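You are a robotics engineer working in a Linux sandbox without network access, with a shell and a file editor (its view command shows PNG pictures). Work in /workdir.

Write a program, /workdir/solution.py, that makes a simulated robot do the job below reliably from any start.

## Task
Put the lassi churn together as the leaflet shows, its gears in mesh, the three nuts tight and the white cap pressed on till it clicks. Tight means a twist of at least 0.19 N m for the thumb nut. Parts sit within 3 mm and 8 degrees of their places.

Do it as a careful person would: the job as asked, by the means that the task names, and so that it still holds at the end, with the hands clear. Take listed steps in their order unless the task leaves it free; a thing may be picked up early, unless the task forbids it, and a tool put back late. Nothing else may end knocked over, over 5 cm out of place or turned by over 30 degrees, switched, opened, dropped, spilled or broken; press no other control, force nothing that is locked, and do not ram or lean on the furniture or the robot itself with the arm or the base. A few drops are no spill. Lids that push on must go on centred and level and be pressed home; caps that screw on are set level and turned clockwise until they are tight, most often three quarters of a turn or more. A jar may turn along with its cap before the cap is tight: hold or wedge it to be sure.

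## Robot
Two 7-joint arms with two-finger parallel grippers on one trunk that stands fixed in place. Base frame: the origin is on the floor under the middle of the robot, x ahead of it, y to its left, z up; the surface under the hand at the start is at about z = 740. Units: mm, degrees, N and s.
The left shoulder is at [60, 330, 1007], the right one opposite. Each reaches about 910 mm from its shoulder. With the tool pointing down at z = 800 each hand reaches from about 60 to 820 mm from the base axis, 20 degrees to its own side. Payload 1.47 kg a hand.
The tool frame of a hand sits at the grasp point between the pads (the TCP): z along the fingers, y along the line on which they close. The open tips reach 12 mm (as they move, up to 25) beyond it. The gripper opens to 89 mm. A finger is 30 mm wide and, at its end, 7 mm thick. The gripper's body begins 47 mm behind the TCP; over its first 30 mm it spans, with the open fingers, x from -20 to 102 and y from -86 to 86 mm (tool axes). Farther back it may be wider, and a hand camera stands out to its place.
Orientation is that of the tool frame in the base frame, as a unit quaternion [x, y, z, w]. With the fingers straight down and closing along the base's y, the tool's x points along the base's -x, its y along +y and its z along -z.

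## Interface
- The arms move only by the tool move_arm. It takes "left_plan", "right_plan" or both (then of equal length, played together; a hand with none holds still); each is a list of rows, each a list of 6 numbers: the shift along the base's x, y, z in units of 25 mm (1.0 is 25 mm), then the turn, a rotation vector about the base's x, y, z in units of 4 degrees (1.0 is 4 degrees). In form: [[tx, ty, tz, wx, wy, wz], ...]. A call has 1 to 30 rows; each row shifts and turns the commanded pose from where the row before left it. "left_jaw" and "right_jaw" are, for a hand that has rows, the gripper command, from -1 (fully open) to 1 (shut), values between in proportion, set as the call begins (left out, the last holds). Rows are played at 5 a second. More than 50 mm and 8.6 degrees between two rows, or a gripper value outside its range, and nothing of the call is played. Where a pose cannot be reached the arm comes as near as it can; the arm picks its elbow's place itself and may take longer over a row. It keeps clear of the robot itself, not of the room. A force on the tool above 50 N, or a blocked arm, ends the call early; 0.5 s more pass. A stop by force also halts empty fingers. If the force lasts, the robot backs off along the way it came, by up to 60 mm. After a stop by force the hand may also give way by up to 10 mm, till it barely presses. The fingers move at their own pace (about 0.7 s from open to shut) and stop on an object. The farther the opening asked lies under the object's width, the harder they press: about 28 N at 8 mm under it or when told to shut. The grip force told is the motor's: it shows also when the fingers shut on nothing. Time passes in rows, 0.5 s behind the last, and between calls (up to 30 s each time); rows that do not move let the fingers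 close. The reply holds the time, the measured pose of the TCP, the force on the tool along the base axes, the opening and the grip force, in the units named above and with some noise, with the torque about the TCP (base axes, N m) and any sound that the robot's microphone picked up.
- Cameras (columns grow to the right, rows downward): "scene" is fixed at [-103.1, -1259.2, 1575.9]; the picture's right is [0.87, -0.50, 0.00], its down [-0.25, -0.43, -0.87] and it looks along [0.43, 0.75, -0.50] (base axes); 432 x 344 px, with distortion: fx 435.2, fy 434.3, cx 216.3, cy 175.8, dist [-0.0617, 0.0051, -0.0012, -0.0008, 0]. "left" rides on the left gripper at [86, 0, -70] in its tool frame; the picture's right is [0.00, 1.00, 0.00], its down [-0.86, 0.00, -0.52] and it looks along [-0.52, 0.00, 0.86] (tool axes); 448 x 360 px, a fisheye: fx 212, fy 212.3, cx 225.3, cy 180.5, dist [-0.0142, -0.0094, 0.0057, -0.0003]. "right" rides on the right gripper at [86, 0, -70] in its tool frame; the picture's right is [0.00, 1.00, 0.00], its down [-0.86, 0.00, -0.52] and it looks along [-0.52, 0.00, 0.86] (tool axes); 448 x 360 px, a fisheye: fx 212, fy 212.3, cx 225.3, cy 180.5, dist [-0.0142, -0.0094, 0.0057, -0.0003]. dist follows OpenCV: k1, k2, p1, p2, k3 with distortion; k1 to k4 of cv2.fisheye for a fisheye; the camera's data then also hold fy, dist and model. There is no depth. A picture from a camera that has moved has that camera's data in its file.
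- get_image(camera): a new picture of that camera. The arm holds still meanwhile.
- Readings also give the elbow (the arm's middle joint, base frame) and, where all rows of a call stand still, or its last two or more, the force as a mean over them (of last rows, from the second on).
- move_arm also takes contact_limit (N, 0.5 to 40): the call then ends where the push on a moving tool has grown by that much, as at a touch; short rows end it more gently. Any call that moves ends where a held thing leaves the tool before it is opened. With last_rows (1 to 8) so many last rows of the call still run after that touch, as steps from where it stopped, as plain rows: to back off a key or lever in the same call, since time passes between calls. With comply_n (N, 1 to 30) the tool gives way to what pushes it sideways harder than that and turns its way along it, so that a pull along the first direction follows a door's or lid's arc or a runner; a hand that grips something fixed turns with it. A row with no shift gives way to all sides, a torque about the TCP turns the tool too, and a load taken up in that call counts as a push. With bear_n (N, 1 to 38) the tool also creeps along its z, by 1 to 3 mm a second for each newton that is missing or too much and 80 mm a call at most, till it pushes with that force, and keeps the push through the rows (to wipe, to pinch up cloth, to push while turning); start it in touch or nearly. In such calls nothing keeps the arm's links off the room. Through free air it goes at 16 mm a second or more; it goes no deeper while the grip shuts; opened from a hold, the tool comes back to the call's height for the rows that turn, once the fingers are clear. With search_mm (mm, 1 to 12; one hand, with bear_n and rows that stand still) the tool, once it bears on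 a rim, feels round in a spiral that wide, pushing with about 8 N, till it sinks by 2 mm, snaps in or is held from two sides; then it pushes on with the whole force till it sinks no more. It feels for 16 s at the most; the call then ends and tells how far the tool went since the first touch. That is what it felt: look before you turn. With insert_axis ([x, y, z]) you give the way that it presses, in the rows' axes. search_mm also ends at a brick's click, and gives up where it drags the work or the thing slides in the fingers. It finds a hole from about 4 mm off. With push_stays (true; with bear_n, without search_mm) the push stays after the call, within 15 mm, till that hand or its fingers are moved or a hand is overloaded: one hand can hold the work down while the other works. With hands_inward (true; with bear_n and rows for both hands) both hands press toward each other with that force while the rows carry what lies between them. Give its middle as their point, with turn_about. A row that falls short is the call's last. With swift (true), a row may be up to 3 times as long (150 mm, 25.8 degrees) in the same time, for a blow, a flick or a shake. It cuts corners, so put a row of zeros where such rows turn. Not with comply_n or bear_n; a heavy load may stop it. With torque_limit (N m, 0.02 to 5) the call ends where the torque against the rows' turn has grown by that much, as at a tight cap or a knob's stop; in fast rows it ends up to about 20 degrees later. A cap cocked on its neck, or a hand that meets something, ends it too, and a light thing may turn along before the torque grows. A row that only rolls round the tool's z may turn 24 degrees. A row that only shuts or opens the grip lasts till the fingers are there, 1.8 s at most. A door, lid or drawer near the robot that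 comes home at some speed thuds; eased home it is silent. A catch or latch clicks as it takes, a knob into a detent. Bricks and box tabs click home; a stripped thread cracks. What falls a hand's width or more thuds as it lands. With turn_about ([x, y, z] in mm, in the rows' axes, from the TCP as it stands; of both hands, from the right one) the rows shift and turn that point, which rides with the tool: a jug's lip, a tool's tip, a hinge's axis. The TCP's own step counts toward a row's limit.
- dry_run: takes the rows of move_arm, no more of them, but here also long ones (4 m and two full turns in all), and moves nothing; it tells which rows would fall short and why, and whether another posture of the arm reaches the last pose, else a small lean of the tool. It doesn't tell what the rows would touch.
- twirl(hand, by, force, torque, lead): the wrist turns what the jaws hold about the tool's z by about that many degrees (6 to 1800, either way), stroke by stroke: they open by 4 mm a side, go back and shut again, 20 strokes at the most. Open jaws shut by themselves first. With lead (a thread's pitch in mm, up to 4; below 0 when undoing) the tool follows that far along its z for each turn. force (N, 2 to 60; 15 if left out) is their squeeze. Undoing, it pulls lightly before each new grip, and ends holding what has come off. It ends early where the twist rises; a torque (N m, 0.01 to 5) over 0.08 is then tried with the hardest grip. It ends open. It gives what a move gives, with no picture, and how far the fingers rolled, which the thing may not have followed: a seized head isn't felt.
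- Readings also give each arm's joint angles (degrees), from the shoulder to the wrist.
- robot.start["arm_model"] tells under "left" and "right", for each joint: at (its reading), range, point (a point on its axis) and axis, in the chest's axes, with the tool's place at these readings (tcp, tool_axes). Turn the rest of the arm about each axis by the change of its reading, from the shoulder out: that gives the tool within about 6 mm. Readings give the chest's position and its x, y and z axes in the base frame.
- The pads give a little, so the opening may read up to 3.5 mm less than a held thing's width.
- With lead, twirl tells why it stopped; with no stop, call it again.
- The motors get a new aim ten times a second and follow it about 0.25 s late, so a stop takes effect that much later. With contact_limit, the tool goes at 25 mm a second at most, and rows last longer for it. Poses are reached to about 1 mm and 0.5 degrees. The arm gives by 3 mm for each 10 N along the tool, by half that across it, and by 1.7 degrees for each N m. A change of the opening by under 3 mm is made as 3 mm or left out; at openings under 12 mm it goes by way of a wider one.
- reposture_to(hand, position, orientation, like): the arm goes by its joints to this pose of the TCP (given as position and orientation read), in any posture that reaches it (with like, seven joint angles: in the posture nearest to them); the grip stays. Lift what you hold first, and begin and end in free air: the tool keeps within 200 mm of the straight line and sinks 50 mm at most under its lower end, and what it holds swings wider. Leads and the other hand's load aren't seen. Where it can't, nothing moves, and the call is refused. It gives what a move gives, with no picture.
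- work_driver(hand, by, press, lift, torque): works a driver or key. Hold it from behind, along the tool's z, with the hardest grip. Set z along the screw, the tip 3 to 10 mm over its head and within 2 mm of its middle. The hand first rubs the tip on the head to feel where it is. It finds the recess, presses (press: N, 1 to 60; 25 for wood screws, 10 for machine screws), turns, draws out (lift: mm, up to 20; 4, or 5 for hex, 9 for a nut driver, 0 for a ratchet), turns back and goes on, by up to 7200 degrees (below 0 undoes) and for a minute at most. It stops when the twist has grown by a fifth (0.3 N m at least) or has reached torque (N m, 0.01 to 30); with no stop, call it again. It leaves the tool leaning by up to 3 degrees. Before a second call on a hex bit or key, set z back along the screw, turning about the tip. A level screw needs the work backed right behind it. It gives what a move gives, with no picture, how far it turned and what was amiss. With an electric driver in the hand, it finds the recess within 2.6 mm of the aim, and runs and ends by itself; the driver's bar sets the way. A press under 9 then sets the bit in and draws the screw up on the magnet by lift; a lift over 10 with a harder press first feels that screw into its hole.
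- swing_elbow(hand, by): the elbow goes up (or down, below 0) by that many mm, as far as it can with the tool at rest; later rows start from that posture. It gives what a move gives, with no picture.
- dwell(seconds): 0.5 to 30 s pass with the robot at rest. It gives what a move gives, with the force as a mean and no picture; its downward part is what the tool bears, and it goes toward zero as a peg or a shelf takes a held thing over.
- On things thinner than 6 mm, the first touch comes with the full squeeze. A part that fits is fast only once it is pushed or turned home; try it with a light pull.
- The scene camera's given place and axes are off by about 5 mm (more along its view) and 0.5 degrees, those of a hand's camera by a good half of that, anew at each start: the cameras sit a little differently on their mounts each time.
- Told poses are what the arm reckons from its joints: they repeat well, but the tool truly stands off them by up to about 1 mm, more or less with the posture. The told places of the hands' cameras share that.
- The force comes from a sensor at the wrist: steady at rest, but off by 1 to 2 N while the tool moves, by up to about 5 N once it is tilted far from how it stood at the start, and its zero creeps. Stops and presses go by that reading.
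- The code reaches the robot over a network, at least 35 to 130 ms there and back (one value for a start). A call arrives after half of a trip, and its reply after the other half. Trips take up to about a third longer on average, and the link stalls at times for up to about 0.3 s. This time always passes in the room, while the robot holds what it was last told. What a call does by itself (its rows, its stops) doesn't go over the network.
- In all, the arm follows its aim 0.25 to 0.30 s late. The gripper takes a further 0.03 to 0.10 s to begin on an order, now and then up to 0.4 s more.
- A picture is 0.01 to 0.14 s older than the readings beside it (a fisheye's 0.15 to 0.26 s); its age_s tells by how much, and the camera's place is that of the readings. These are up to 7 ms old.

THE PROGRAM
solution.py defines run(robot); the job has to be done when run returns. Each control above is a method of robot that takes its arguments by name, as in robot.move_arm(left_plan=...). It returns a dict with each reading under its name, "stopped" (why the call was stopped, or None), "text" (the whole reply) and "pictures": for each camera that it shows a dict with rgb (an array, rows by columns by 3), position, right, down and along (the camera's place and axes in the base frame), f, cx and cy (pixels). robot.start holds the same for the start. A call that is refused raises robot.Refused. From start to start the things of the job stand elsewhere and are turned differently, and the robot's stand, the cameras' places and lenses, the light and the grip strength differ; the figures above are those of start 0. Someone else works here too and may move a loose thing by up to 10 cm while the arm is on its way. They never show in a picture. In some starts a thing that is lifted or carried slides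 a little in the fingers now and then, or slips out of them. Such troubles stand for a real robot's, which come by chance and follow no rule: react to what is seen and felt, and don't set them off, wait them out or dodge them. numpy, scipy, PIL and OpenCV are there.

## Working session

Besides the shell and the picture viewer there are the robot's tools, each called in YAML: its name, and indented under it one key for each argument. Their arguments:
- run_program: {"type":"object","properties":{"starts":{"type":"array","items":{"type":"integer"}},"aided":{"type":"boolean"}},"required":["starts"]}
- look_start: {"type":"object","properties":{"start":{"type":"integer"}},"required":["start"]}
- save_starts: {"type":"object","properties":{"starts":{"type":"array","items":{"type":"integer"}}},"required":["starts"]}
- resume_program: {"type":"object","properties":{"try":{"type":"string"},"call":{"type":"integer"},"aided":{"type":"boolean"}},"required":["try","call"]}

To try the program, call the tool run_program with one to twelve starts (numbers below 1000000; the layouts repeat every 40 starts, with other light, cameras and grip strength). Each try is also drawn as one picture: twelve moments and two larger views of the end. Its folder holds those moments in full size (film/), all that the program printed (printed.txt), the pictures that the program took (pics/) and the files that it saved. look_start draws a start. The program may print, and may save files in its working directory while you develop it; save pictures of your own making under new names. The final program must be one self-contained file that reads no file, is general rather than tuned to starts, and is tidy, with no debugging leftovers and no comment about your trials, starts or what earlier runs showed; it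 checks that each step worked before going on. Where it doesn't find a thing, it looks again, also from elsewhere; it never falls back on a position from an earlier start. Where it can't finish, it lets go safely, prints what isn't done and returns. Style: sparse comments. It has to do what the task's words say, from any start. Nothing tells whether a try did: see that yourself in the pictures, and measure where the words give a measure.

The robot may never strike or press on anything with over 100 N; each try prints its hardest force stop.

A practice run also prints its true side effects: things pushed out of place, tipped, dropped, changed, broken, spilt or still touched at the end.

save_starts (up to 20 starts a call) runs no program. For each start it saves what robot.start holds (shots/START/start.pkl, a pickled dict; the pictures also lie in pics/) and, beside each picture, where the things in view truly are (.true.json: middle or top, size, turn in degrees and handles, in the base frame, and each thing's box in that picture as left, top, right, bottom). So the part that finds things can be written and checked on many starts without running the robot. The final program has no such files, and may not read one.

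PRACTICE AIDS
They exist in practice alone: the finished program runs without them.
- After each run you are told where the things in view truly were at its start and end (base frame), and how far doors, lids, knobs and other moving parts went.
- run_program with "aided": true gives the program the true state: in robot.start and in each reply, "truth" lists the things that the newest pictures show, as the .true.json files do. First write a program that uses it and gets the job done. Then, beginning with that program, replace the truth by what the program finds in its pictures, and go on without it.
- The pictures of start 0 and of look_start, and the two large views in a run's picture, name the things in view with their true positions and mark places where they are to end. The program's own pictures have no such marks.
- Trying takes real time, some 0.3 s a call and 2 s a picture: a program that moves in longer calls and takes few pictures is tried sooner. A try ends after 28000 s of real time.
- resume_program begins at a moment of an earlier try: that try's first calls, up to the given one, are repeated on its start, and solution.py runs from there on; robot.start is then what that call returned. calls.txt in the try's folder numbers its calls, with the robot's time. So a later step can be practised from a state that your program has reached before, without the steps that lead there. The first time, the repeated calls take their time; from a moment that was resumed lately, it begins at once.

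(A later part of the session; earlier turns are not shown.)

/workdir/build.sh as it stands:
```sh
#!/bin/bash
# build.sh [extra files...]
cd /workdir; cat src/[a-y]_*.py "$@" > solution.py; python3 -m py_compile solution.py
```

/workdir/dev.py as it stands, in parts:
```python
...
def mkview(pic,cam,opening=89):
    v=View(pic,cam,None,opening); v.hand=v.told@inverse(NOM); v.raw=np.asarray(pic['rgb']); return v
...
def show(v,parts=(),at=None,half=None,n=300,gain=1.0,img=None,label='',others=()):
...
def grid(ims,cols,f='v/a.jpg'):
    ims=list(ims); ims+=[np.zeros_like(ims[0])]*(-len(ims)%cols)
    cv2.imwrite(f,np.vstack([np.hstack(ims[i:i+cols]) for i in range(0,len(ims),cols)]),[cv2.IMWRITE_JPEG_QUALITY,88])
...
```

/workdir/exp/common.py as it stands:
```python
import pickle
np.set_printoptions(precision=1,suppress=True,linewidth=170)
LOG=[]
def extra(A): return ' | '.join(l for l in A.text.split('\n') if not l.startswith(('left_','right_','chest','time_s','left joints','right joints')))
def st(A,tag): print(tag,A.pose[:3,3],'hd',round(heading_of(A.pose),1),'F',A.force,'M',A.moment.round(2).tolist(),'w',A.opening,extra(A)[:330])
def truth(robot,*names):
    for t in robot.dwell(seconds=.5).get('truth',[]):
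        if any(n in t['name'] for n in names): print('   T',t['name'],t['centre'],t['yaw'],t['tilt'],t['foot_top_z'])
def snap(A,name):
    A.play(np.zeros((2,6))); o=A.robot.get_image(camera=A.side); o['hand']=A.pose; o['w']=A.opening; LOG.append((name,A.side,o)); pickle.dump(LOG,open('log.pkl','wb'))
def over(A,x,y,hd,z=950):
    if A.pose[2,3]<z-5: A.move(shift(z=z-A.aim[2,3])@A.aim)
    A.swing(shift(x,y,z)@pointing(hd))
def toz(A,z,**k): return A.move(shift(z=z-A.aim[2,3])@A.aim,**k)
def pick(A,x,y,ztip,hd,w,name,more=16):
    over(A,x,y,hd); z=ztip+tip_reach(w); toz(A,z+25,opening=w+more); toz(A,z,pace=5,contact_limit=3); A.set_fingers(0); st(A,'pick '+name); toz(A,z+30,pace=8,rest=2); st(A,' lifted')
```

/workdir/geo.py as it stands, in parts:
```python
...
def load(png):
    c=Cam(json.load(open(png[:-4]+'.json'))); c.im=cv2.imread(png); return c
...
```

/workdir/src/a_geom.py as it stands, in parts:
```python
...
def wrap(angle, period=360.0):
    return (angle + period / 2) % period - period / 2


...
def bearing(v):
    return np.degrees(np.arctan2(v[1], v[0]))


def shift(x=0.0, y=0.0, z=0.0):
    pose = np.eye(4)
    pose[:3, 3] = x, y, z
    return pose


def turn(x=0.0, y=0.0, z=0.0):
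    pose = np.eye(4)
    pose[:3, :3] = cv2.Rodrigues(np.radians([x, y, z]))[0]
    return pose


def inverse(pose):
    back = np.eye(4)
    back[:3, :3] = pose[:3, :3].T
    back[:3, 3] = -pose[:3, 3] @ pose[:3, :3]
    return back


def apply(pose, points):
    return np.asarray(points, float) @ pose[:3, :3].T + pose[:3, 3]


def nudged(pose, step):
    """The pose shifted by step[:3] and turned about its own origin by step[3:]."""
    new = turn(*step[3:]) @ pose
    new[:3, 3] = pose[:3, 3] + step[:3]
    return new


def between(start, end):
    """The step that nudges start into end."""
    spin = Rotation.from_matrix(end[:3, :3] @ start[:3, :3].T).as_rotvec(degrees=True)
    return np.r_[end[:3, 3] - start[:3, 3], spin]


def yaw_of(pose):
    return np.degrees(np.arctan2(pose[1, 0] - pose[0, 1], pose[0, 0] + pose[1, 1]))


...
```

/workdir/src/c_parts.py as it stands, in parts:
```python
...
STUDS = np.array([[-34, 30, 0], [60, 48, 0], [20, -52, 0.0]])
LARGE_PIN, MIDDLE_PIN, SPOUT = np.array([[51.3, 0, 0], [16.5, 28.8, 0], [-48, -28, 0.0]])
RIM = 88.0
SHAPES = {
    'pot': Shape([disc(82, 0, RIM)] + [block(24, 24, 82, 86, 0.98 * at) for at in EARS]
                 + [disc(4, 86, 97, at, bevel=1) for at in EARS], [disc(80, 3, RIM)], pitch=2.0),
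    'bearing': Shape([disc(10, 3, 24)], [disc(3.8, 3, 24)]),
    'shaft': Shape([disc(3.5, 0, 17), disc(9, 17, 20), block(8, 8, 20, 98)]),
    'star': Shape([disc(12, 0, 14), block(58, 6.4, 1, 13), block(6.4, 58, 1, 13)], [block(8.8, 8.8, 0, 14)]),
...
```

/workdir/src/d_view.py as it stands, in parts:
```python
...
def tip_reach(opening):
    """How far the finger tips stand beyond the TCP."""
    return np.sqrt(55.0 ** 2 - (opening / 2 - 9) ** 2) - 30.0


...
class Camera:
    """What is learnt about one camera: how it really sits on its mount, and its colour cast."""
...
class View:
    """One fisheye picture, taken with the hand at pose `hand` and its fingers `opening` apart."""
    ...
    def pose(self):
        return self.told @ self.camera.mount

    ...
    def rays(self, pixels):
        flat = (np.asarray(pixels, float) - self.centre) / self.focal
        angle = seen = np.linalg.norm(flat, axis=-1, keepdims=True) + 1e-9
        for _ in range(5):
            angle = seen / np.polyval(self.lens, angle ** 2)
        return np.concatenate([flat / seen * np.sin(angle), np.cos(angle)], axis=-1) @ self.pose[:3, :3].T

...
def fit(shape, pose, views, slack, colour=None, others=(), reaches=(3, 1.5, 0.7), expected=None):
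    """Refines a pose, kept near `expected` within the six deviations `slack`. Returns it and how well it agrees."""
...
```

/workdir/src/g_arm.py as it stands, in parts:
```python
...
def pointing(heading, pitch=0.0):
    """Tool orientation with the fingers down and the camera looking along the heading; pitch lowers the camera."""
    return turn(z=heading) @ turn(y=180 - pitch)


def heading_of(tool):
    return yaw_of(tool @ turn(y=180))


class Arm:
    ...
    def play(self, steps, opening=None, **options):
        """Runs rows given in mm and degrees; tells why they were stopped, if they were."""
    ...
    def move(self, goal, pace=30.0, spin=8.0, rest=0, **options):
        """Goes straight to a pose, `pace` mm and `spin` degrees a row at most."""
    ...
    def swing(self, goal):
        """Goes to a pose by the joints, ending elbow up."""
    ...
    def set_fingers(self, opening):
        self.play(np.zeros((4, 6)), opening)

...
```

```bash
cd /workdir
cat >> dev.py <<'E'
def loadlog(f,cams):
    out=[]
    for n,side,o in pickle.load(open(f,'rb')):
        v=mkview(o['pictures'][side],cams[side],o.get('w',89)); v.name=n; v.side=side; v.o=o; out.append(v)
    return out
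def cams32():
    c=dict(left=Camera(),right=Camera()); c['right'].mount=nudged(np.eye(4),np.array([3.8,-1,6.8,-.35,.35,.2])); c['left'].mount=nudged(np.eye(4),np.array([-.3,1,2.2,0,.3,0])); return c
def whole(v,n=400,gain=1.2,parts=(),label=''):
    at=v.pose[:3,3]+200*v.rays([225,150]); return show(v,parts,at,140,n,gain,label=label or getattr(v,'name',''))
E
python3 -c "
from dev import *
c=cams32(); V=loadlog('runs/009_start32/log.pkl',c)+loadlog('runs/010_start32/log.pkl',c)
grid([whole(V[i],420,1.4) for i in (0,1,4)],3)"
```

```text
(no output)
```

View /workdir/v/a.jpg

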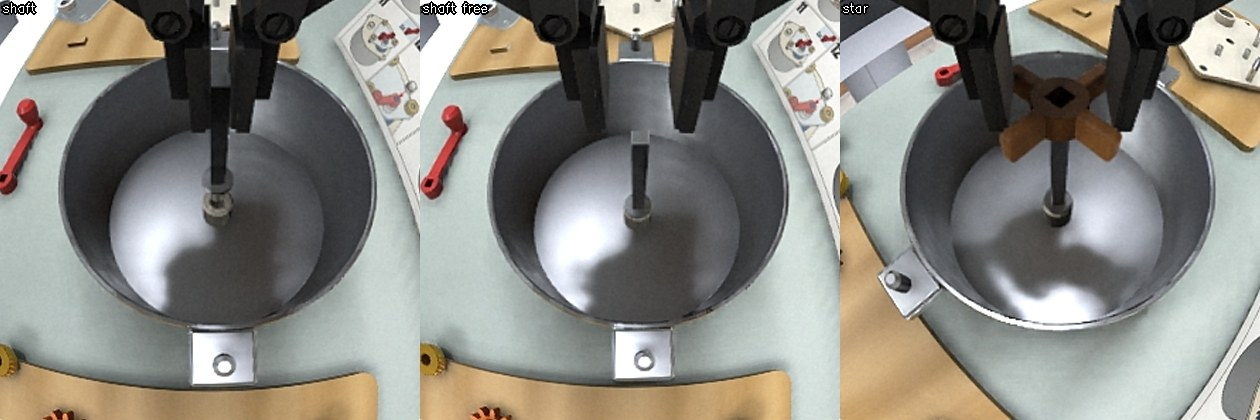

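```bash
cd /workdir; cat >> exp/common.py <<'E'
def arms(robot):
    L=Arm(robot,'left'); R=Arm(robot,'right')
    R.camera.mount=nudged(np.eye(4),np.array([3.8,-1,6.8,-.35,.35,.2])); L.camera.mount=nudged(np.eye(4),np.array([-.3,1,2.2,0,.3,0])); return L,R
def view(A,name):
    snap(A,name); return View(LOG[-1][2]['pictures'][A.side],A.camera,A.pose,A.opening)
def seen(v,name,guess,slack=(4,4,.01,.01,.01,3),r=2,others=()):
    p,s=max((fit(SHAPES[name],shift(x,y)@guess,[v],slack,reaches=(2,1,.5),expected=guess,others=others) for x,y in ((0,0),(r,0),(-r,0),(0,r),(0,-r))),key=lambda a:a[1])
    print('   seen',name,p[:3,3],between(guess,p),round(s,2)); return p
def take(A,name,guess,hd,w,ztip,at=(0,0,0),more=14):
    c=apply(guess,at); over(A,c[0],c[1],hd); z=guess[2,3]+ztip+tip_reach(w); toz(A,z+22,opening=w+more)
    p=seen(view(A,'pre '+name),name,guess); c=apply(p,at)
    A.move(shift(c[0],c[1],z+15)@pointing(hd)); toz(A,z,pace=5,contact_limit=3); A.set_fingers(0); st(A,'pick '+name); G=inverse(A.pose)@p; G[1,3]-=apply(G,at)[1]
    toz(A,z+30,pace=8,rest=2); st(A,' lifted'); return G
def put(A,G,goal,clear,lim=2):
    T=goal@inverse(G); A.move(shift(z=clear)@T); A.move(shift(z=-2)@T,pace=1.5,contact_limit=lim); left=A.pose[2,3]-T[2,3]; print('  put left',round(left,1),A.pose[:3,3],A.force,A.moment.tolist()); return left
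def shaft_top(v,foot):
    p=seen(v,'shaft',foot,(.5,.5,.3,2,2,5)); return apply(p,[0,0,98]),yaw_of(p)
E
cat > exp/e3.py <<'E'
def run(robot):
    L,R=arms(robot); foot=shift(597.4,-2.1,745.7)@turn(z=-90)
    R.move(shift(597.4,-2.1,804)@pointing(135)); toz(R,790,pace=1,contact_limit=2); st(R,'star seat')
    R.set_fingers(52); toz(R,890); t,y=shaft_top(view(R,'star in'),foot); truth(robot,'shaft','star')
    G=take(R,'sleeve',shift(396,-230,750),90,22,6)
    over(R,*t[:2],90); toz(R,900); t,y=shaft_top(view(R,'sleeve hover'),foot)
    put(R,G,shift(t[0],t[1],835),13); R.move(shift(597.4,-2.1,835)@inverse(G)); toz(R,800,pace=4,contact_limit=2); st(R,'sleeve seat')
    R.set_fingers(36); toz(R,890); t,y=shaft_top(view(R,'sleeve in'),foot); truth(robot,'shaft','sleeve')
    G=take(R,'star',shift(738,-386,740)@turn(z=143),143+45,39,3)
    over(R,*t[:2],135); toz(R,900); t,y=shaft_top(view(R,'star hover'),foot)
    put(R,G,shift(t[0],t[1],835)@turn(z=y+180),13); R.move(shift(597.4,-2.1,835)@turn(z=90)@inverse(G)); toz(R,800,pace=4,contact_limit=2); st(R,'star seat')
    R.set_fingers(52); toz(R,890); t,y=shaft_top(view(R,'star2 in'),foot); truth(robot,'shaft','star')
    over(R,400,-450,90,980)
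    G=take(L,'deck',shift(601.3,314.5,762)@turn(z=-90.7),30,30.5,1.5,SPOUT)
    toz(L,900,pace=10); v=view(L,'deck held'); p=seen(v,'deck',L.pose@G,(2,2,2,3,3,3)); G=inverse(L.pose)@p; truth(robot,'deck')
    goal=shift(597.4,-2.1,833)@turn(z=-90); T=goal@inverse(G)
    L.move(shift(z=60)@T); R.swing(shift(597,-200,930)@pointing(90,55)); toz(R,850); snap(R,'deck under'); toz(R,930); R.swing(shift(400,-450,980)@pointing(90))
    L.move(shift(z=28)@T); v=view(L,'deck hover'); p=seen(v,'deck',L.pose@G,(2,2,2,3,3,3)); G=inverse(L.pose)@p; truth(robot,'deck')
    put(L,G,goal,26,3); snap(L,'deck down'); truth(robot,'deck','shaft','pot')
E
./build.sh exp/common.py exp/e3.py
```

```text
(no output)
```

resume_program:
  try: "runs/009_start32"
  call: 56
  aided: true

```text
start 32: the program ran to its end; ended at 212 s after 83 calls; force stops 0; side effects: churn deck is still touched; picture: runs/011_start32/film.png
truly, at the start (base frame, mm): churn pot middle [597.0, -2.0, 788.0], turned -90.0 degrees; whisk shaft middle [660.0, -170.0, 801.0], turned -90.0 degrees; whisk star middle [731.0, -275.0, 747.0], turned 44.0 degrees; whisk star middle [735.0, -386.0, 747.0], turned 145.0 degrees; whisk sleeve middle [394.0, -230.0, 758.0], turned -9.0 degrees; gear deck middle [601.0, 314.0, 772.0], turned -91.0 degrees; small gear middle [500.0, -168.0, 757.0], turned 83.0 degrees; middle gear middle [580.0, -250.0, 757.0], turned -90.0 degrees; large gear middle [573.0, -319.0, 776.0], turned -86.0 degrees; cover spacer middle [481.0, -244.0, 758.0], turned 23.0 degrees; cover spacer middle [510.0, -379.0, 758.0], turned 82.0 degrees; cover spacer middle [403.0, -380.0, 758.0], turned 90.0 degrees; gear cover middle [398.0, 340.0, 765.0], turned -120.0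 degrees; churn crank middle [413.0, 56.0, 756.0], turned 83.0 degrees; thumb nut middle [386.0, -120.0, 749.0], turned -72.0 degrees; thumb nut middle [448.0, -127.0, 757.0], turned -116.0 degrees
truly, at the end (base frame, mm): churn pot middle [597.0, -2.0, 788.0], turned -90.0 degrees; whisk shaft middle [597.0, -2.0, 795.0], turned -90.0 degrees; gear deck middle [598.0, -2.0, 841.0], turned -90.0 degrees; small gear middle [504.0, -169.0, 757.0], turned 83.0 degrees; middle gear middle [582.0, -250.0, 757.0], turned -90.0 degrees; large gear middle [576.0, -319.0, 776.0], turned -86.0 degrees; cover spacer middle [483.0, -244.0, 758.0], turned 23.0 degrees; cover spacer middle [512.0, -379.0, 758.0], turned 82.0 degrees; cover spacer middle [405.0, -380.0, 758.0], turned 90.0 degrees; gear cover middle [398.0, 340.0, 765.0], turned -120.0 degrees; churn crank middle [413.0, 56.0, 756.0], turned 83.0 degrees; thumb nut middle [386.0, -121.0, 749.0], turned -71.0 degrees; thumb nut middle [451.0, -127.0, 757.0], turned -116.0 degrees; thumb nut middle [454.0, -407.0, 757.0], turned 67.0 degrees; crank cap middle [474.0, -318.0, 758.0], turned 166.0 degrees; churn leaflet middle [858.0, 22.0, 873.0], turned -86.0 degrees
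0 [740.0, 754.0]
   seen sleeve [ 395.8 -230.2  750. ] [-0.2 -0.2  0.   0.   0.  -0.1] 0.6
pick sleeve [ 396.1 -230.   781.1] hd 90.1 F [ 0.  -0.2 -0.2] M [0.03, -0.01, 0.01] w 21.8 
 lifted [ 395.7 -229.9  811.2] hd 90.1 F [ 0.2 -0.1 -0.3] M [0.01, 0.03, 0.0] w 21.8 
   seen shaft [597.1  -2.2 745.7] [-0.3 -0.1 -0.   0.1 -0.  -1.4] 0.52
  put left -1.6 [597.   -2.4 864.5] [-0.1 -0.1 -0.1] [0.02, -0.02, 0.0]
sleeve seat [597.2  -2.1 815. ] hd 90.1 F [ 0.  -0.1  0.3] M [0.03, 0.0, 0.01] w 21.8 stopped in row 15 (right hand): the force on the tool changed by as much as was asked; the commanded pose now lies on the row's line, as far along as the tool got
   seen shaft [597.3  -2.2 745.7] [-0.1 -0.1 -0.  -0.1 -0.3 -0.3] 0.52
   T whisk shaft [597.0, -2.0, 795.0] -90.0 0 [746.0, 844.0]
   T whisk sleeve [597.0, -2.0, 792.0] -10.0 0 [784.0, 800.0]
   seen star [ 737.3 -386.4  740. ] [-0.7 -0.4 -0.  -0.   0.  -0.3] 0.6
pick star [ 737.6 -386.4  767.2] hd -172.2 F [-0.2 -0.1 -0.1] M [0.02, -0.04, 0.01] w 39.0 
 lifted [ 737.  -386.2  797.3] hd -172.2 F [ 0.   0.1 -0.4] M [-0.01, 0.01, 0.01] w 39.0 
   seen shaft [597.4  -2.5 745.7] [-0.  -0.4 -0.  -0.  -0.3 -6.7] 0.49
  put left -2.2 [597.4  -2.5 860. ] [ 0.1  0.1 -0.1] [-0.01, 0.01, 0.01]
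star seat [597.2  -2.5 827.1] hd 135.1 F [0.  0.2 0.2] M [0.0, -0.02, 0.01] w 39.0 stopped in row 11 (right hand): the force on the tool changed by as much as was asked; the commanded pose now lies on the row's line, as far along as the tool got
   seen shaft [597.4  -2.3 745.7] [-0.  -0.2 -0.  -0.1 -0.3 -2.4] 0.46
   T whisk shaft [597.0, -2.0, 795.0] -90.0 0 [746.0, 844.0]
   T whisk star [597.0, -2.0, 777.0] -90.0 0 [770.0, 784.0]
   T whisk star [597.0, -2.0, 807.0] 90.0 0 [800.0, 814.0]
   seen deck [600.8 314.2 762. ] [-0.5 -0.3  0.  -0.  -0.  -0.3] 0.55
pick deck [573.7 362.5 788. ] hd 29.8 F [-1.1  0.2  0.1] M [0.04, 0.0, 0.04] w 30.7 
 lifted [573.5 362.6 818.1] hd 29.8 F [-0.4  0.2 -1.9] M [0.03, -0.02, 0.01] w 30.7 
   seen deck [600.8 314.  875.6] [-0.1 -0.4  1.6  0.2  0.1  0.3] 0.62
   T gear deck [601.0, 314.0, 884.0] -91.0 0 [862.0, 906.0]
   seen deck [596.9  -1.6 861.2] [ 0.   0.1  0.2  0.1 -0.  -0. ] 0.61
   T gear deck [597.0, -2.0, 870.0] -90.0 0 [847.0, 892.0]
  put left -0.2 [569.7  46.9 856.8] [ 0.  -0.2  0.2] [0.06, 0.02, 0.02]
   T churn pot [597.0, -2.0, 788.0] -90.0 0 [740.0, 837.0]
   T whisk shaft [597.0, -2.0, 795.0] -90.0 0 [745.0, 844.0]
   T gear deck [598.0, -2.0, 841.0] -90.0 0 [819.0, 863.0]
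```

```bash
cd /workdir
tail -2 runs/011_start32/calls.txt; sed -i 's/RIM = 88.0/RIM = 86.0/' src/c_parts.py; python3 -c "
from dev import *
c=cams32(); V=loadlog('runs/011_start32/log.pkl',c); print([v.name for v in V])
grid([whole(v,380,1.3) for v in V if v.name in('sleeve hover','star hover','star2 in','deck under','deck hover','deck down')],3)"
cat > exp/e4.py <<'E'
def mesh(a,na,b,nb):
    d=bearing(b-a[:3,3]); return d+180+180/nb+(d-yaw_of(a))*na/nb
def run(robot):
    L,R=arms(robot)
    L.set_fingers(46); toz(L,900); over(L,400,400,90,980)
    D=shift(597.6,-2.1,831)@turn(z=-90); SL=(2,2,1,.3,.3,1)
    def drop(G,goal,name,clear,w,period=None,hd=90):
        T=goal@inverse(G); a=wrap(hd-heading_of(T)); a=a if period is None else round(a/period)*period
        goal=goal@turn(z=a); T=goal@inverse(G); over(R,T[0,3],T[1,3],heading_of(T)); R.move(shift(z=clear+8)@T)
        v=view(R,'hover '+name); d=seen(v,'deck',D,SL); h=seen(v,name,R.pose@G,(2,2,.5,.5,.5,3))
        if abs(put(R,G,shift(*(d@inverse(D)@goal-goal)[:2,3])@goal,clear,3))>1.5:
            R.play(np.zeros((3,6)),bear_n=4,search_mm=3); st(R,'search')
        R.set_fingers(w+10); toz(R,R.aim[2,3]+40); p=seen(view(R,'placed '+name),name,goal); truth(robot,name); return p
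    G=take(R,'small gear',shift(504,-169,750)@turn(z=83),83,19,9.7)
    s=drop(G,D,'small gear',16,19,90)
    G=take(R,'middle gear',shift(582,-250,750)@turn(z=-90),90,19,9.7); c=apply(D,MIDDLE_PIN)
    m=drop(G,shift(*c)@turn(z=mesh(s,10,c,12)),'middle gear',16,19,30)
    G=take(R,'large gear',shift(576,-319,750)@turn(z=-86),94,16,17); c=apply(D,LARGE_PIN)
    m=drop(G,shift(*c)@turn(z=mesh(m,12,c,18)),'large gear',18,16,20)
    for xy,stud,e in zip(((483,-244),(512,-379),(405,-380)),STUDS,(0,1,2)):
        G=take(R,'spacer',shift(*xy,750),90,16,9.8); drop(G,shift(e)@D@shift(*stud),'spacer',35,16)
    over(R,400,-450,90,980)
    C=shift(380.4,307,754.4)@turn(z=-119.6); over(L,380,307,90); toz(L,810,opening=44); v=view(L,'pre cover'); C=seen(v,'cover',C,(4,4,3,6,6,4)); C=seen(v,'cover',C,(4,4,3,6,6,4))
    T=C@shift(z=5+tip_reach(28))@pointing(180); L.move(shift(z=20)@T); L.move(T,pace=4,contact_limit=3); L.set_fingers(0); st(L,'cover'); G=inverse(L.pose)@C; toz(L,850,pace=10)
    goal=D@shift(*LARGE_PIN)@shift(z=16); T=goal@inverse(G); over(L,T[0,3],T[1,3],heading_of(T),960); L.move(shift(z=42)@T)
    v=view(L,'hover cover'); d=seen(v,'deck',D,SL); G=inverse(L.pose)@seen(v,'cover',L.pose@G,(2,2,2,3,3,3)); truth(robot,'cover')
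    put(L,G,d@inverse(D)@goal,38,3); snap(L,'cover down'); truth(robot,'gear cover')
E
./build.sh exp/common.py exp/e4.py
```

```text
138 210.5 s get_image
139 211.5 s dwell
['star in', 'pre sleeve', 'sleeve hover', 'sleeve in', 'pre star', 'star hover', 'star2 in', 'pre deck', 'deck held', 'deck under', 'deck hover', 'deck down']
```

View /workdir/v/a.jpg

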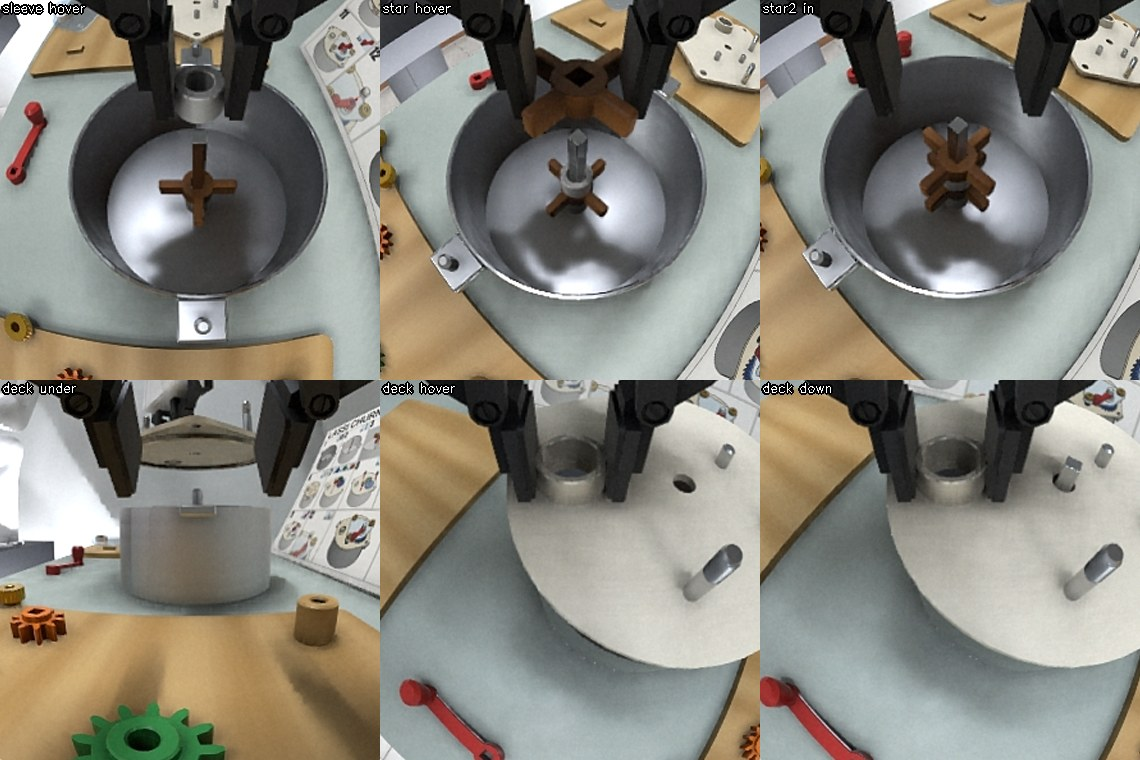

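```bash
cd /workdir && ls && wc -l src/*.py exp/*.py && cat build.sh
```

```text
__pycache__
build.sh
cad1.pkl
cad1.py
cad2.pkl
cad2.py
cad3.pkl
cad3.py
cadfit.py
dev.py
exp
geo.py
leaf.py
pics
plotD.py
reach.py
runs
shots
solution.py
src
start0
stats.py
up.py
v
   98 src/a_geom.py
  131 src/b_shape.py
   25 src/base0.py
   50 src/base1.py
   36 src/c_parts.py
  195 src/d_view.py
  113 src/g_arm.py
   33 exp/common.py
   15 exp/e1.py
   11 exp/e2.py
   19 exp/e3.py
   27 exp/e4.py
  753 total
#!/bin/bash
# build.sh [extra files...]
cd /workdir; cat src/[a-y]_*.py "$@" > solution.py; python3 -m py_compile solution.py
```

```bash
cd /workdir && cat src/a_geom.py src/b_shape.py src/c_parts.py
```

```text
"""Assembles the lassi churn: shaft, whisk, deck, gears, spacers, cover, nuts, crank and cap.

Poses are 4 x 4 matrices in the base frame; lengths are in mm and angles in degrees.
"""
import itertools

import cv2
import numpy as np
from scipy import ndimage
from scipy.spatial.transform import Rotation

UP = np.array([0.0, 0.0, 1.0])


# ---------------------------------------------------------------- geometry

def unit(v):
    return v / (np.linalg.norm(v, axis=-1, keepdims=True) + 1e-12)


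def wrap(angle, period=360.0):
    return (angle + period / 2) % period - period / 2


def polar(angle, radius=1.0):
    a = np.radians(angle)
    return np.stack([radius * np.cos(a), radius * np.sin(a), 0 * a * radius], axis=-1)


def bearing(v):
    return np.degrees(np.arctan2(v[1], v[0]))


def shift(x=0.0, y=0.0, z=0.0):
    pose = np.eye(4)
    pose[:3, 3] = x, y, z
    return pose


def turn(x=0.0, y=0.0, z=0.0):
    pose = np.eye(4)
    pose[:3, :3] = cv2.Rodrigues(np.radians([x, y, z]))[0]
    return pose


def inverse(pose):
    back = np.eye(4)
    back[:3, :3] = pose[:3, :3].T
    back[:3, 3] = -pose[:3, 3] @ pose[:3, :3]
    return back


def apply(pose, points):
    return np.asarray(points, float) @ pose[:3, :3].T + pose[:3, 3]


def nudged(pose, step):
    """The pose shifted by step[:3] and turned about its own origin by step[3:]."""
    new = turn(*step[3:]) @ pose
    new[:3, 3] = pose[:3, 3] + step[:3]
    return new


def between(start, end):
    """The step that nudges start into end."""
    spin = Rotation.from_matrix(end[:3, :3] @ start[:3, :3].T).as_rotvec(degrees=True)
    return np.r_[end[:3, 3] - start[:3, 3], spin]


def yaw_of(pose):
    return np.degrees(np.arctan2(pose[1, 0] - pose[0, 1], pose[0, 0] + pose[1, 1]))


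def tilt_of(pose):
    return np.degrees(np.arccos(np.clip(pose[2, 2], -1, 1)))


def level(pose):
    return shift(*pose[:3, 3]) @ turn(z=yaw_of(pose))


def apart(a, b):
    """Level distance between two points."""
    return float(np.hypot(a[0] - b[0], a[1] - b[1]))


def box_span(origin, rays, low, high):
    """Ray parameters at which rays enter and leave a box."""
    rays = np.where(abs(rays) < 1e-9, 1e-9, rays)
    a, b = (low - origin) / rays, (high - origin) / rays
    return np.minimum(a, b).max(axis=-1), np.maximum(a, b).min(axis=-1)


def box_distance(points, low, high):
    over = np.maximum(low - points, points - high)
    return np.linalg.norm(np.maximum(over, 0), axis=-1) + np.minimum(over.max(axis=-1), 0)


# ---------------------------------------------------------------- solid models

class Prism:
    """A counter-clockwise outline drawn out from height z0 to z1."""

    def __init__(self, outline, z0, z1, bevel=0.0, plain=True):
        self.outline = np.array(outline, float)[:, :2]
        self.z0, self.z1, self.bevel = z0, z1, bevel
        self.plain = plain  # has the part's own colour
        self.circle = None

    def rim(self, pitch):
        """Evenly spaced points on the outline, and its direction at them."""
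        sides = np.roll(self.outline, -1, axis=0) - self.outline
        ends = np.r_[0, np.cumsum(np.linalg.norm(sides, axis=1))]
        count = max(16, int(ends[-1] / pitch))
        along = (np.arange(count) + 0.5) * ends[-1] / count
        k = np.searchsorted(ends, along) - 1
        return self.outline[k] + unit(sides[k]) * (along - ends[k])[:, None], unit(sides[k])

    def corners(self):
        sides = unit(np.roll(self.outline, -1, axis=0) - self.outline)
        return self.outline[(sides * np.roll(sides, 1, axis=0)).sum(axis=1) < 0.7]


def disc(radius, z0, z1, at=(0, 0), **more):
    prism = Prism(polar(np.linspace(0, 360, int(32 + radius), endpoint=False), radius)[:, :2] + at[:2], z0, z1, **more)
    prism.circle = np.array(at[:2], float), radius
    return prism


def block(length, width, z0, z1, at=(0, 0), **more):
    return Prism(np.array([[1, 1], [-1, 1], [-1, -1], [1, -1]]) * [length / 2, width / 2] + at[:2], z0, z1, **more)


def plate(circles, z0, z1, **more):
    points = np.vstack([polar(np.arange(0, 360, 4.0), r)[:, :2] + at[:2] for at, r in circles])
    return Prism(cv2.convexHull(points.astype(np.float32))[:, 0], z0, z1, **more)


def lifted(points, z):
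    return np.c_[points, np.broadcast_to(z, len(points))]


class Shape:
    """Prisms with bores, kept as edge samples and as a map of the heights between which they are solid."""
    SKIN = 0.3

    def __init__(self, solids, bores=(), pitch=1.3):
        self.solids, self.bores, self.pitch = solids, bores, pitch
        corners = np.vstack([lifted(s.outline, z) for s in solids for z in (s.z0, s.z1)])
        self.low, self.high = corners.min(axis=0) - 1, corners.max(axis=0) + 1
        self.middle = (self.low + self.high) / 2
        self.radius = np.linalg.norm(corners - self.middle, axis=1).max()
        self.cell = 0.15 if self.radius < 60 else 0.3
        self._map_heights()
        self._sample_edges()
        self.cloud = np.vstack([lifted(s.rim(3.0)[0], z) for s in solids
                                for z in np.linspace(s.z0, s.z1, 2 + int((s.z1 - s.z0) / 6))])

    def _footprint(self, prism, grow):
        size = np.ceil((self.high - self.low)[:2] / self.cell).astype(int) + 1
        mask = np.zeros(size[::-1], np.uint8)
        cv2.fillPoly(mask, [np.round((prism.outline - self.low[:2]) / self.cell * 16).astype(np.int32)], 1, shift=4)
        kernel = cv2.getStructuringElement(cv2.MORPH_ELLIPSE, (2 * round(self.SKIN / self.cell) + 1,) * 2)
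        return (cv2.dilate if grow else cv2.erode)(mask, kernel).T > 0

    def _map_heights(self):
        masks = [self._footprint(s, False) for s in self.solids]
        self.floor = np.min([np.where(m, s.z0, 1e3) for m, s in zip(masks, self.solids)], axis=0)
        self.roof = np.max([np.where(m, s.z1, -1e3) for m, s in zip(masks, self.solids)], axis=0)
        for bore in self.bores:
            mask = self._footprint(bore, True)
            from_above = mask & (self.roof <= bore.z1 + 0.01)
            self.roof[from_above] = np.minimum(self.roof[from_above], bore.z0)
            self.floor[mask & ~from_above] = bore.z1

    def contains(self, points):
        i = np.clip(((points[..., 0] - self.low[0]) / self.cell + 0.5).astype(int), 0, self.roof.shape[0] - 1)
        j = np.clip(((points[..., 1] - self.low[1]) / self.cell + 0.5).astype(int), 0, self.roof.shape[1] - 1)
        return (points[..., 2] < self.roof[i, j] - self.SKIN) & (points[..., 2] > self.floor[i, j] + self.SKIN)

    def _sample_edges(self):
        rows = []
        for prism, sense in [(s, 1) for s in self.solids] + [(b, -1) for b in self.bores]:
            rim, along = prism.rim(self.pitch)
            out = sense * along[:, ::-1] * [1, -1]
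            for z, up in (prism.z0, -1), (prism.z1, 1):
                around = [self.contains(lifted(rim + side * out, z + rise)) for side in (-0.7, 0.7) for rise in (-0.6, 0.6)]
                real = np.sum(around, axis=0) % 2 == 1
                points = lifted(rim - prism.bevel * out, z - up * prism.bevel)
                rows.append(lifted(np.c_[points, lifted(along, 0)], prism.plain)[real])
            for corner in prism.corners():
                rows.append(np.array([[*corner, z, 0, 0, 1, prism.plain] for z in self._heights(prism)]).reshape(-1, 7))
        self.fixed_edges = np.vstack(rows)

    def _heights(self, prism):
        return np.arange(prism.z0 + 1.2, prism.z1 - 1.0, self.pitch)

    def hit(self, eye, points, beyond=False):
        """Which of the sight lines to these points pass through the solid, before the point or also beyond it."""
        rays = unit(points - eye)
        near, far = box_span(eye, rays, self.low, self.high)
        near = np.maximum(near, 0)
        if not beyond:
            far = np.minimum(far, np.linalg.norm(points - eye, axis=1) - 1.0)
        result = far > near
        if result.any():
            near, far, rays = near[result], far[result], rays[result]
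            steps = np.linspace(0, 1, int(np.clip((far - near).max() / 0.8, 3, 110)))
            depth = near[:, None] + (far - near)[:, None] * steps
            result[result] = self.contains(eye + rays[:, None] * depth[..., None]).any(axis=1)
        return result

    def edges(self, eye):
        """Edge points seen from eye, their directions, and the side (+1, -1) on which the part ends there, else 0."""
        rows = [self.fixed_edges]
        for prism in self.solids:
            if prism.circle and apart(eye, prism.circle[0]) > 1.05 * prism.circle[1]:
                at, radius = prism.circle
                half = np.degrees(np.arccos(radius / apart(eye, at)))
                for side in polar(bearing(eye[:2] - at) + np.array([-half, half]), radius)[:, :2] + at:
                    rows.append(np.array([[*side, z, 0, 0, 1, prism.plain] for z in self._heights(prism)]).reshape(-1, 7))
        rows = np.vstack(rows)
        across = np.cross(unit(rows[:, :3] - eye), rows[:, 3:6])
        keep = (np.linalg.norm(across, axis=1) > 0.3) & ~self.hit(eye, rows[:, :3])
        rows, across = rows[keep], 1.2 * unit(across[keep])
        left, right = (self.hit(eye, rows[:, :3] + s * across, True) for s in (-1, 1))
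        return rows[:, :3], rows[:, 3:6], (left * 1.0 - right) * rows[:, 6]


# ---------------------------------------------------------------- the churn

def toothed(count, height):
    pitch_radius = 1.5 * count
    flank = [(pitch_radius - 3.85, 2.0), (pitch_radius - 0.4, 2.0), (pitch_radius + 2.6, 0.72)]
    tooth = np.array([(r, -w, 0) for r, w in flank] + [(r, w, 0) for r, w in flank[::-1]])
    return Prism(np.vstack([apply(turn(z=360 * k / count), tooth) for k in range(count)]), 0, height)


EARS = np.array([[95, 0, 0], [-95, 0, 0.0]])
STUDS = np.array([[-34, 30, 0], [60, 48, 0], [20, -52, 0.0]])
LARGE_PIN, MIDDLE_PIN, SPOUT = np.array([[51.3, 0, 0], [16.5, 28.8, 0], [-48, -28, 0.0]])
RIM = 86.0
SHAPES = {
    'pot': Shape([disc(82, 0, RIM)] + [block(24, 24, 82, 86, 0.98 * at) for at in EARS]
                 + [disc(4, 86, 97, at, bevel=1) for at in EARS], [disc(80, 3, RIM)], pitch=2.0),
    'bearing': Shape([disc(10, 3, 24)], [disc(3.8, 3, 24)]),
    'shaft': Shape([disc(3.5, 0, 17), disc(9, 17, 20), block(8, 8, 20, 98)]),
    'star': Shape([disc(12, 0, 14), block(58, 6.4, 1, 13), block(6.4, 58, 1, 13)], [block(8.8, 8.8, 0, 14)]),
    'sleeve': Shape([disc(11, 0, 16, bevel=0.4)], [disc(6, 0, 16, bevel=0.3)]),
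    'deck': Shape([plate([((0, 0), 85)] + [(at, 11) for at in EARS], -5, 0), disc(15.2, 0, 14, SPOUT)]
                  + [disc(3.9, 0, 32, at, bevel=0.6, plain=False) for at in STUDS]
                  + [disc(3.9, 0, 13, at, bevel=0.8, plain=False) for at in (LARGE_PIN, MIDDLE_PIN)],
                  [disc(6, -5, 0), disc(11.9, -5, 14, SPOUT)] + [disc(4.3, -5, 0, at) for at in EARS], pitch=2.0),
    'small gear': Shape([toothed(10, 9), disc(9.5, 9, 14, bevel=0.2)], [block(8.6, 8.6, 0, 14)]),
    'middle gear': Shape([toothed(12, 9), disc(9.5, 9, 14, bevel=0.2)], [disc(4.3, 0, 14)]),
    'large gear': Shape([toothed(18, 9), disc(8, 9, 30), block(8, 8, 30, 42), disc(2.9, 42, 51, bevel=0.4)]),
    'spacer': Shape([disc(8, 0, 16, bevel=0.3)], [disc(4.4, 0, 16, bevel=0.2)]),
    'cover': Shape([plate([(at - LARGE_PIN, 14) for at in STUDS] + [((0, 0), 20)], 0, 4, plain=False), disc(14, 4, 16)],
                   [disc(4.4, 0, 4, at - LARGE_PIN, plain=False) for at in STUDS] + [disc(8.5, 0, 16)], pitch=1.6),
    'nut': Shape([disc(12.1, 4, 14, bevel=0.2), disc(7.5, 0, 4)], [disc(3.7, 0, 14, bevel=0.4)]),
    'crank': Shape([disc(10.5, 0, 12), block(70, 14, 7, 12, (35, 0)), disc(8.5, 7, 38, (69, 0))], [block(8.8, 8.8, 0, 12)]),
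    'cap': Shape([disc(8.6, 0, 15, bevel=0.7)]),
}
```

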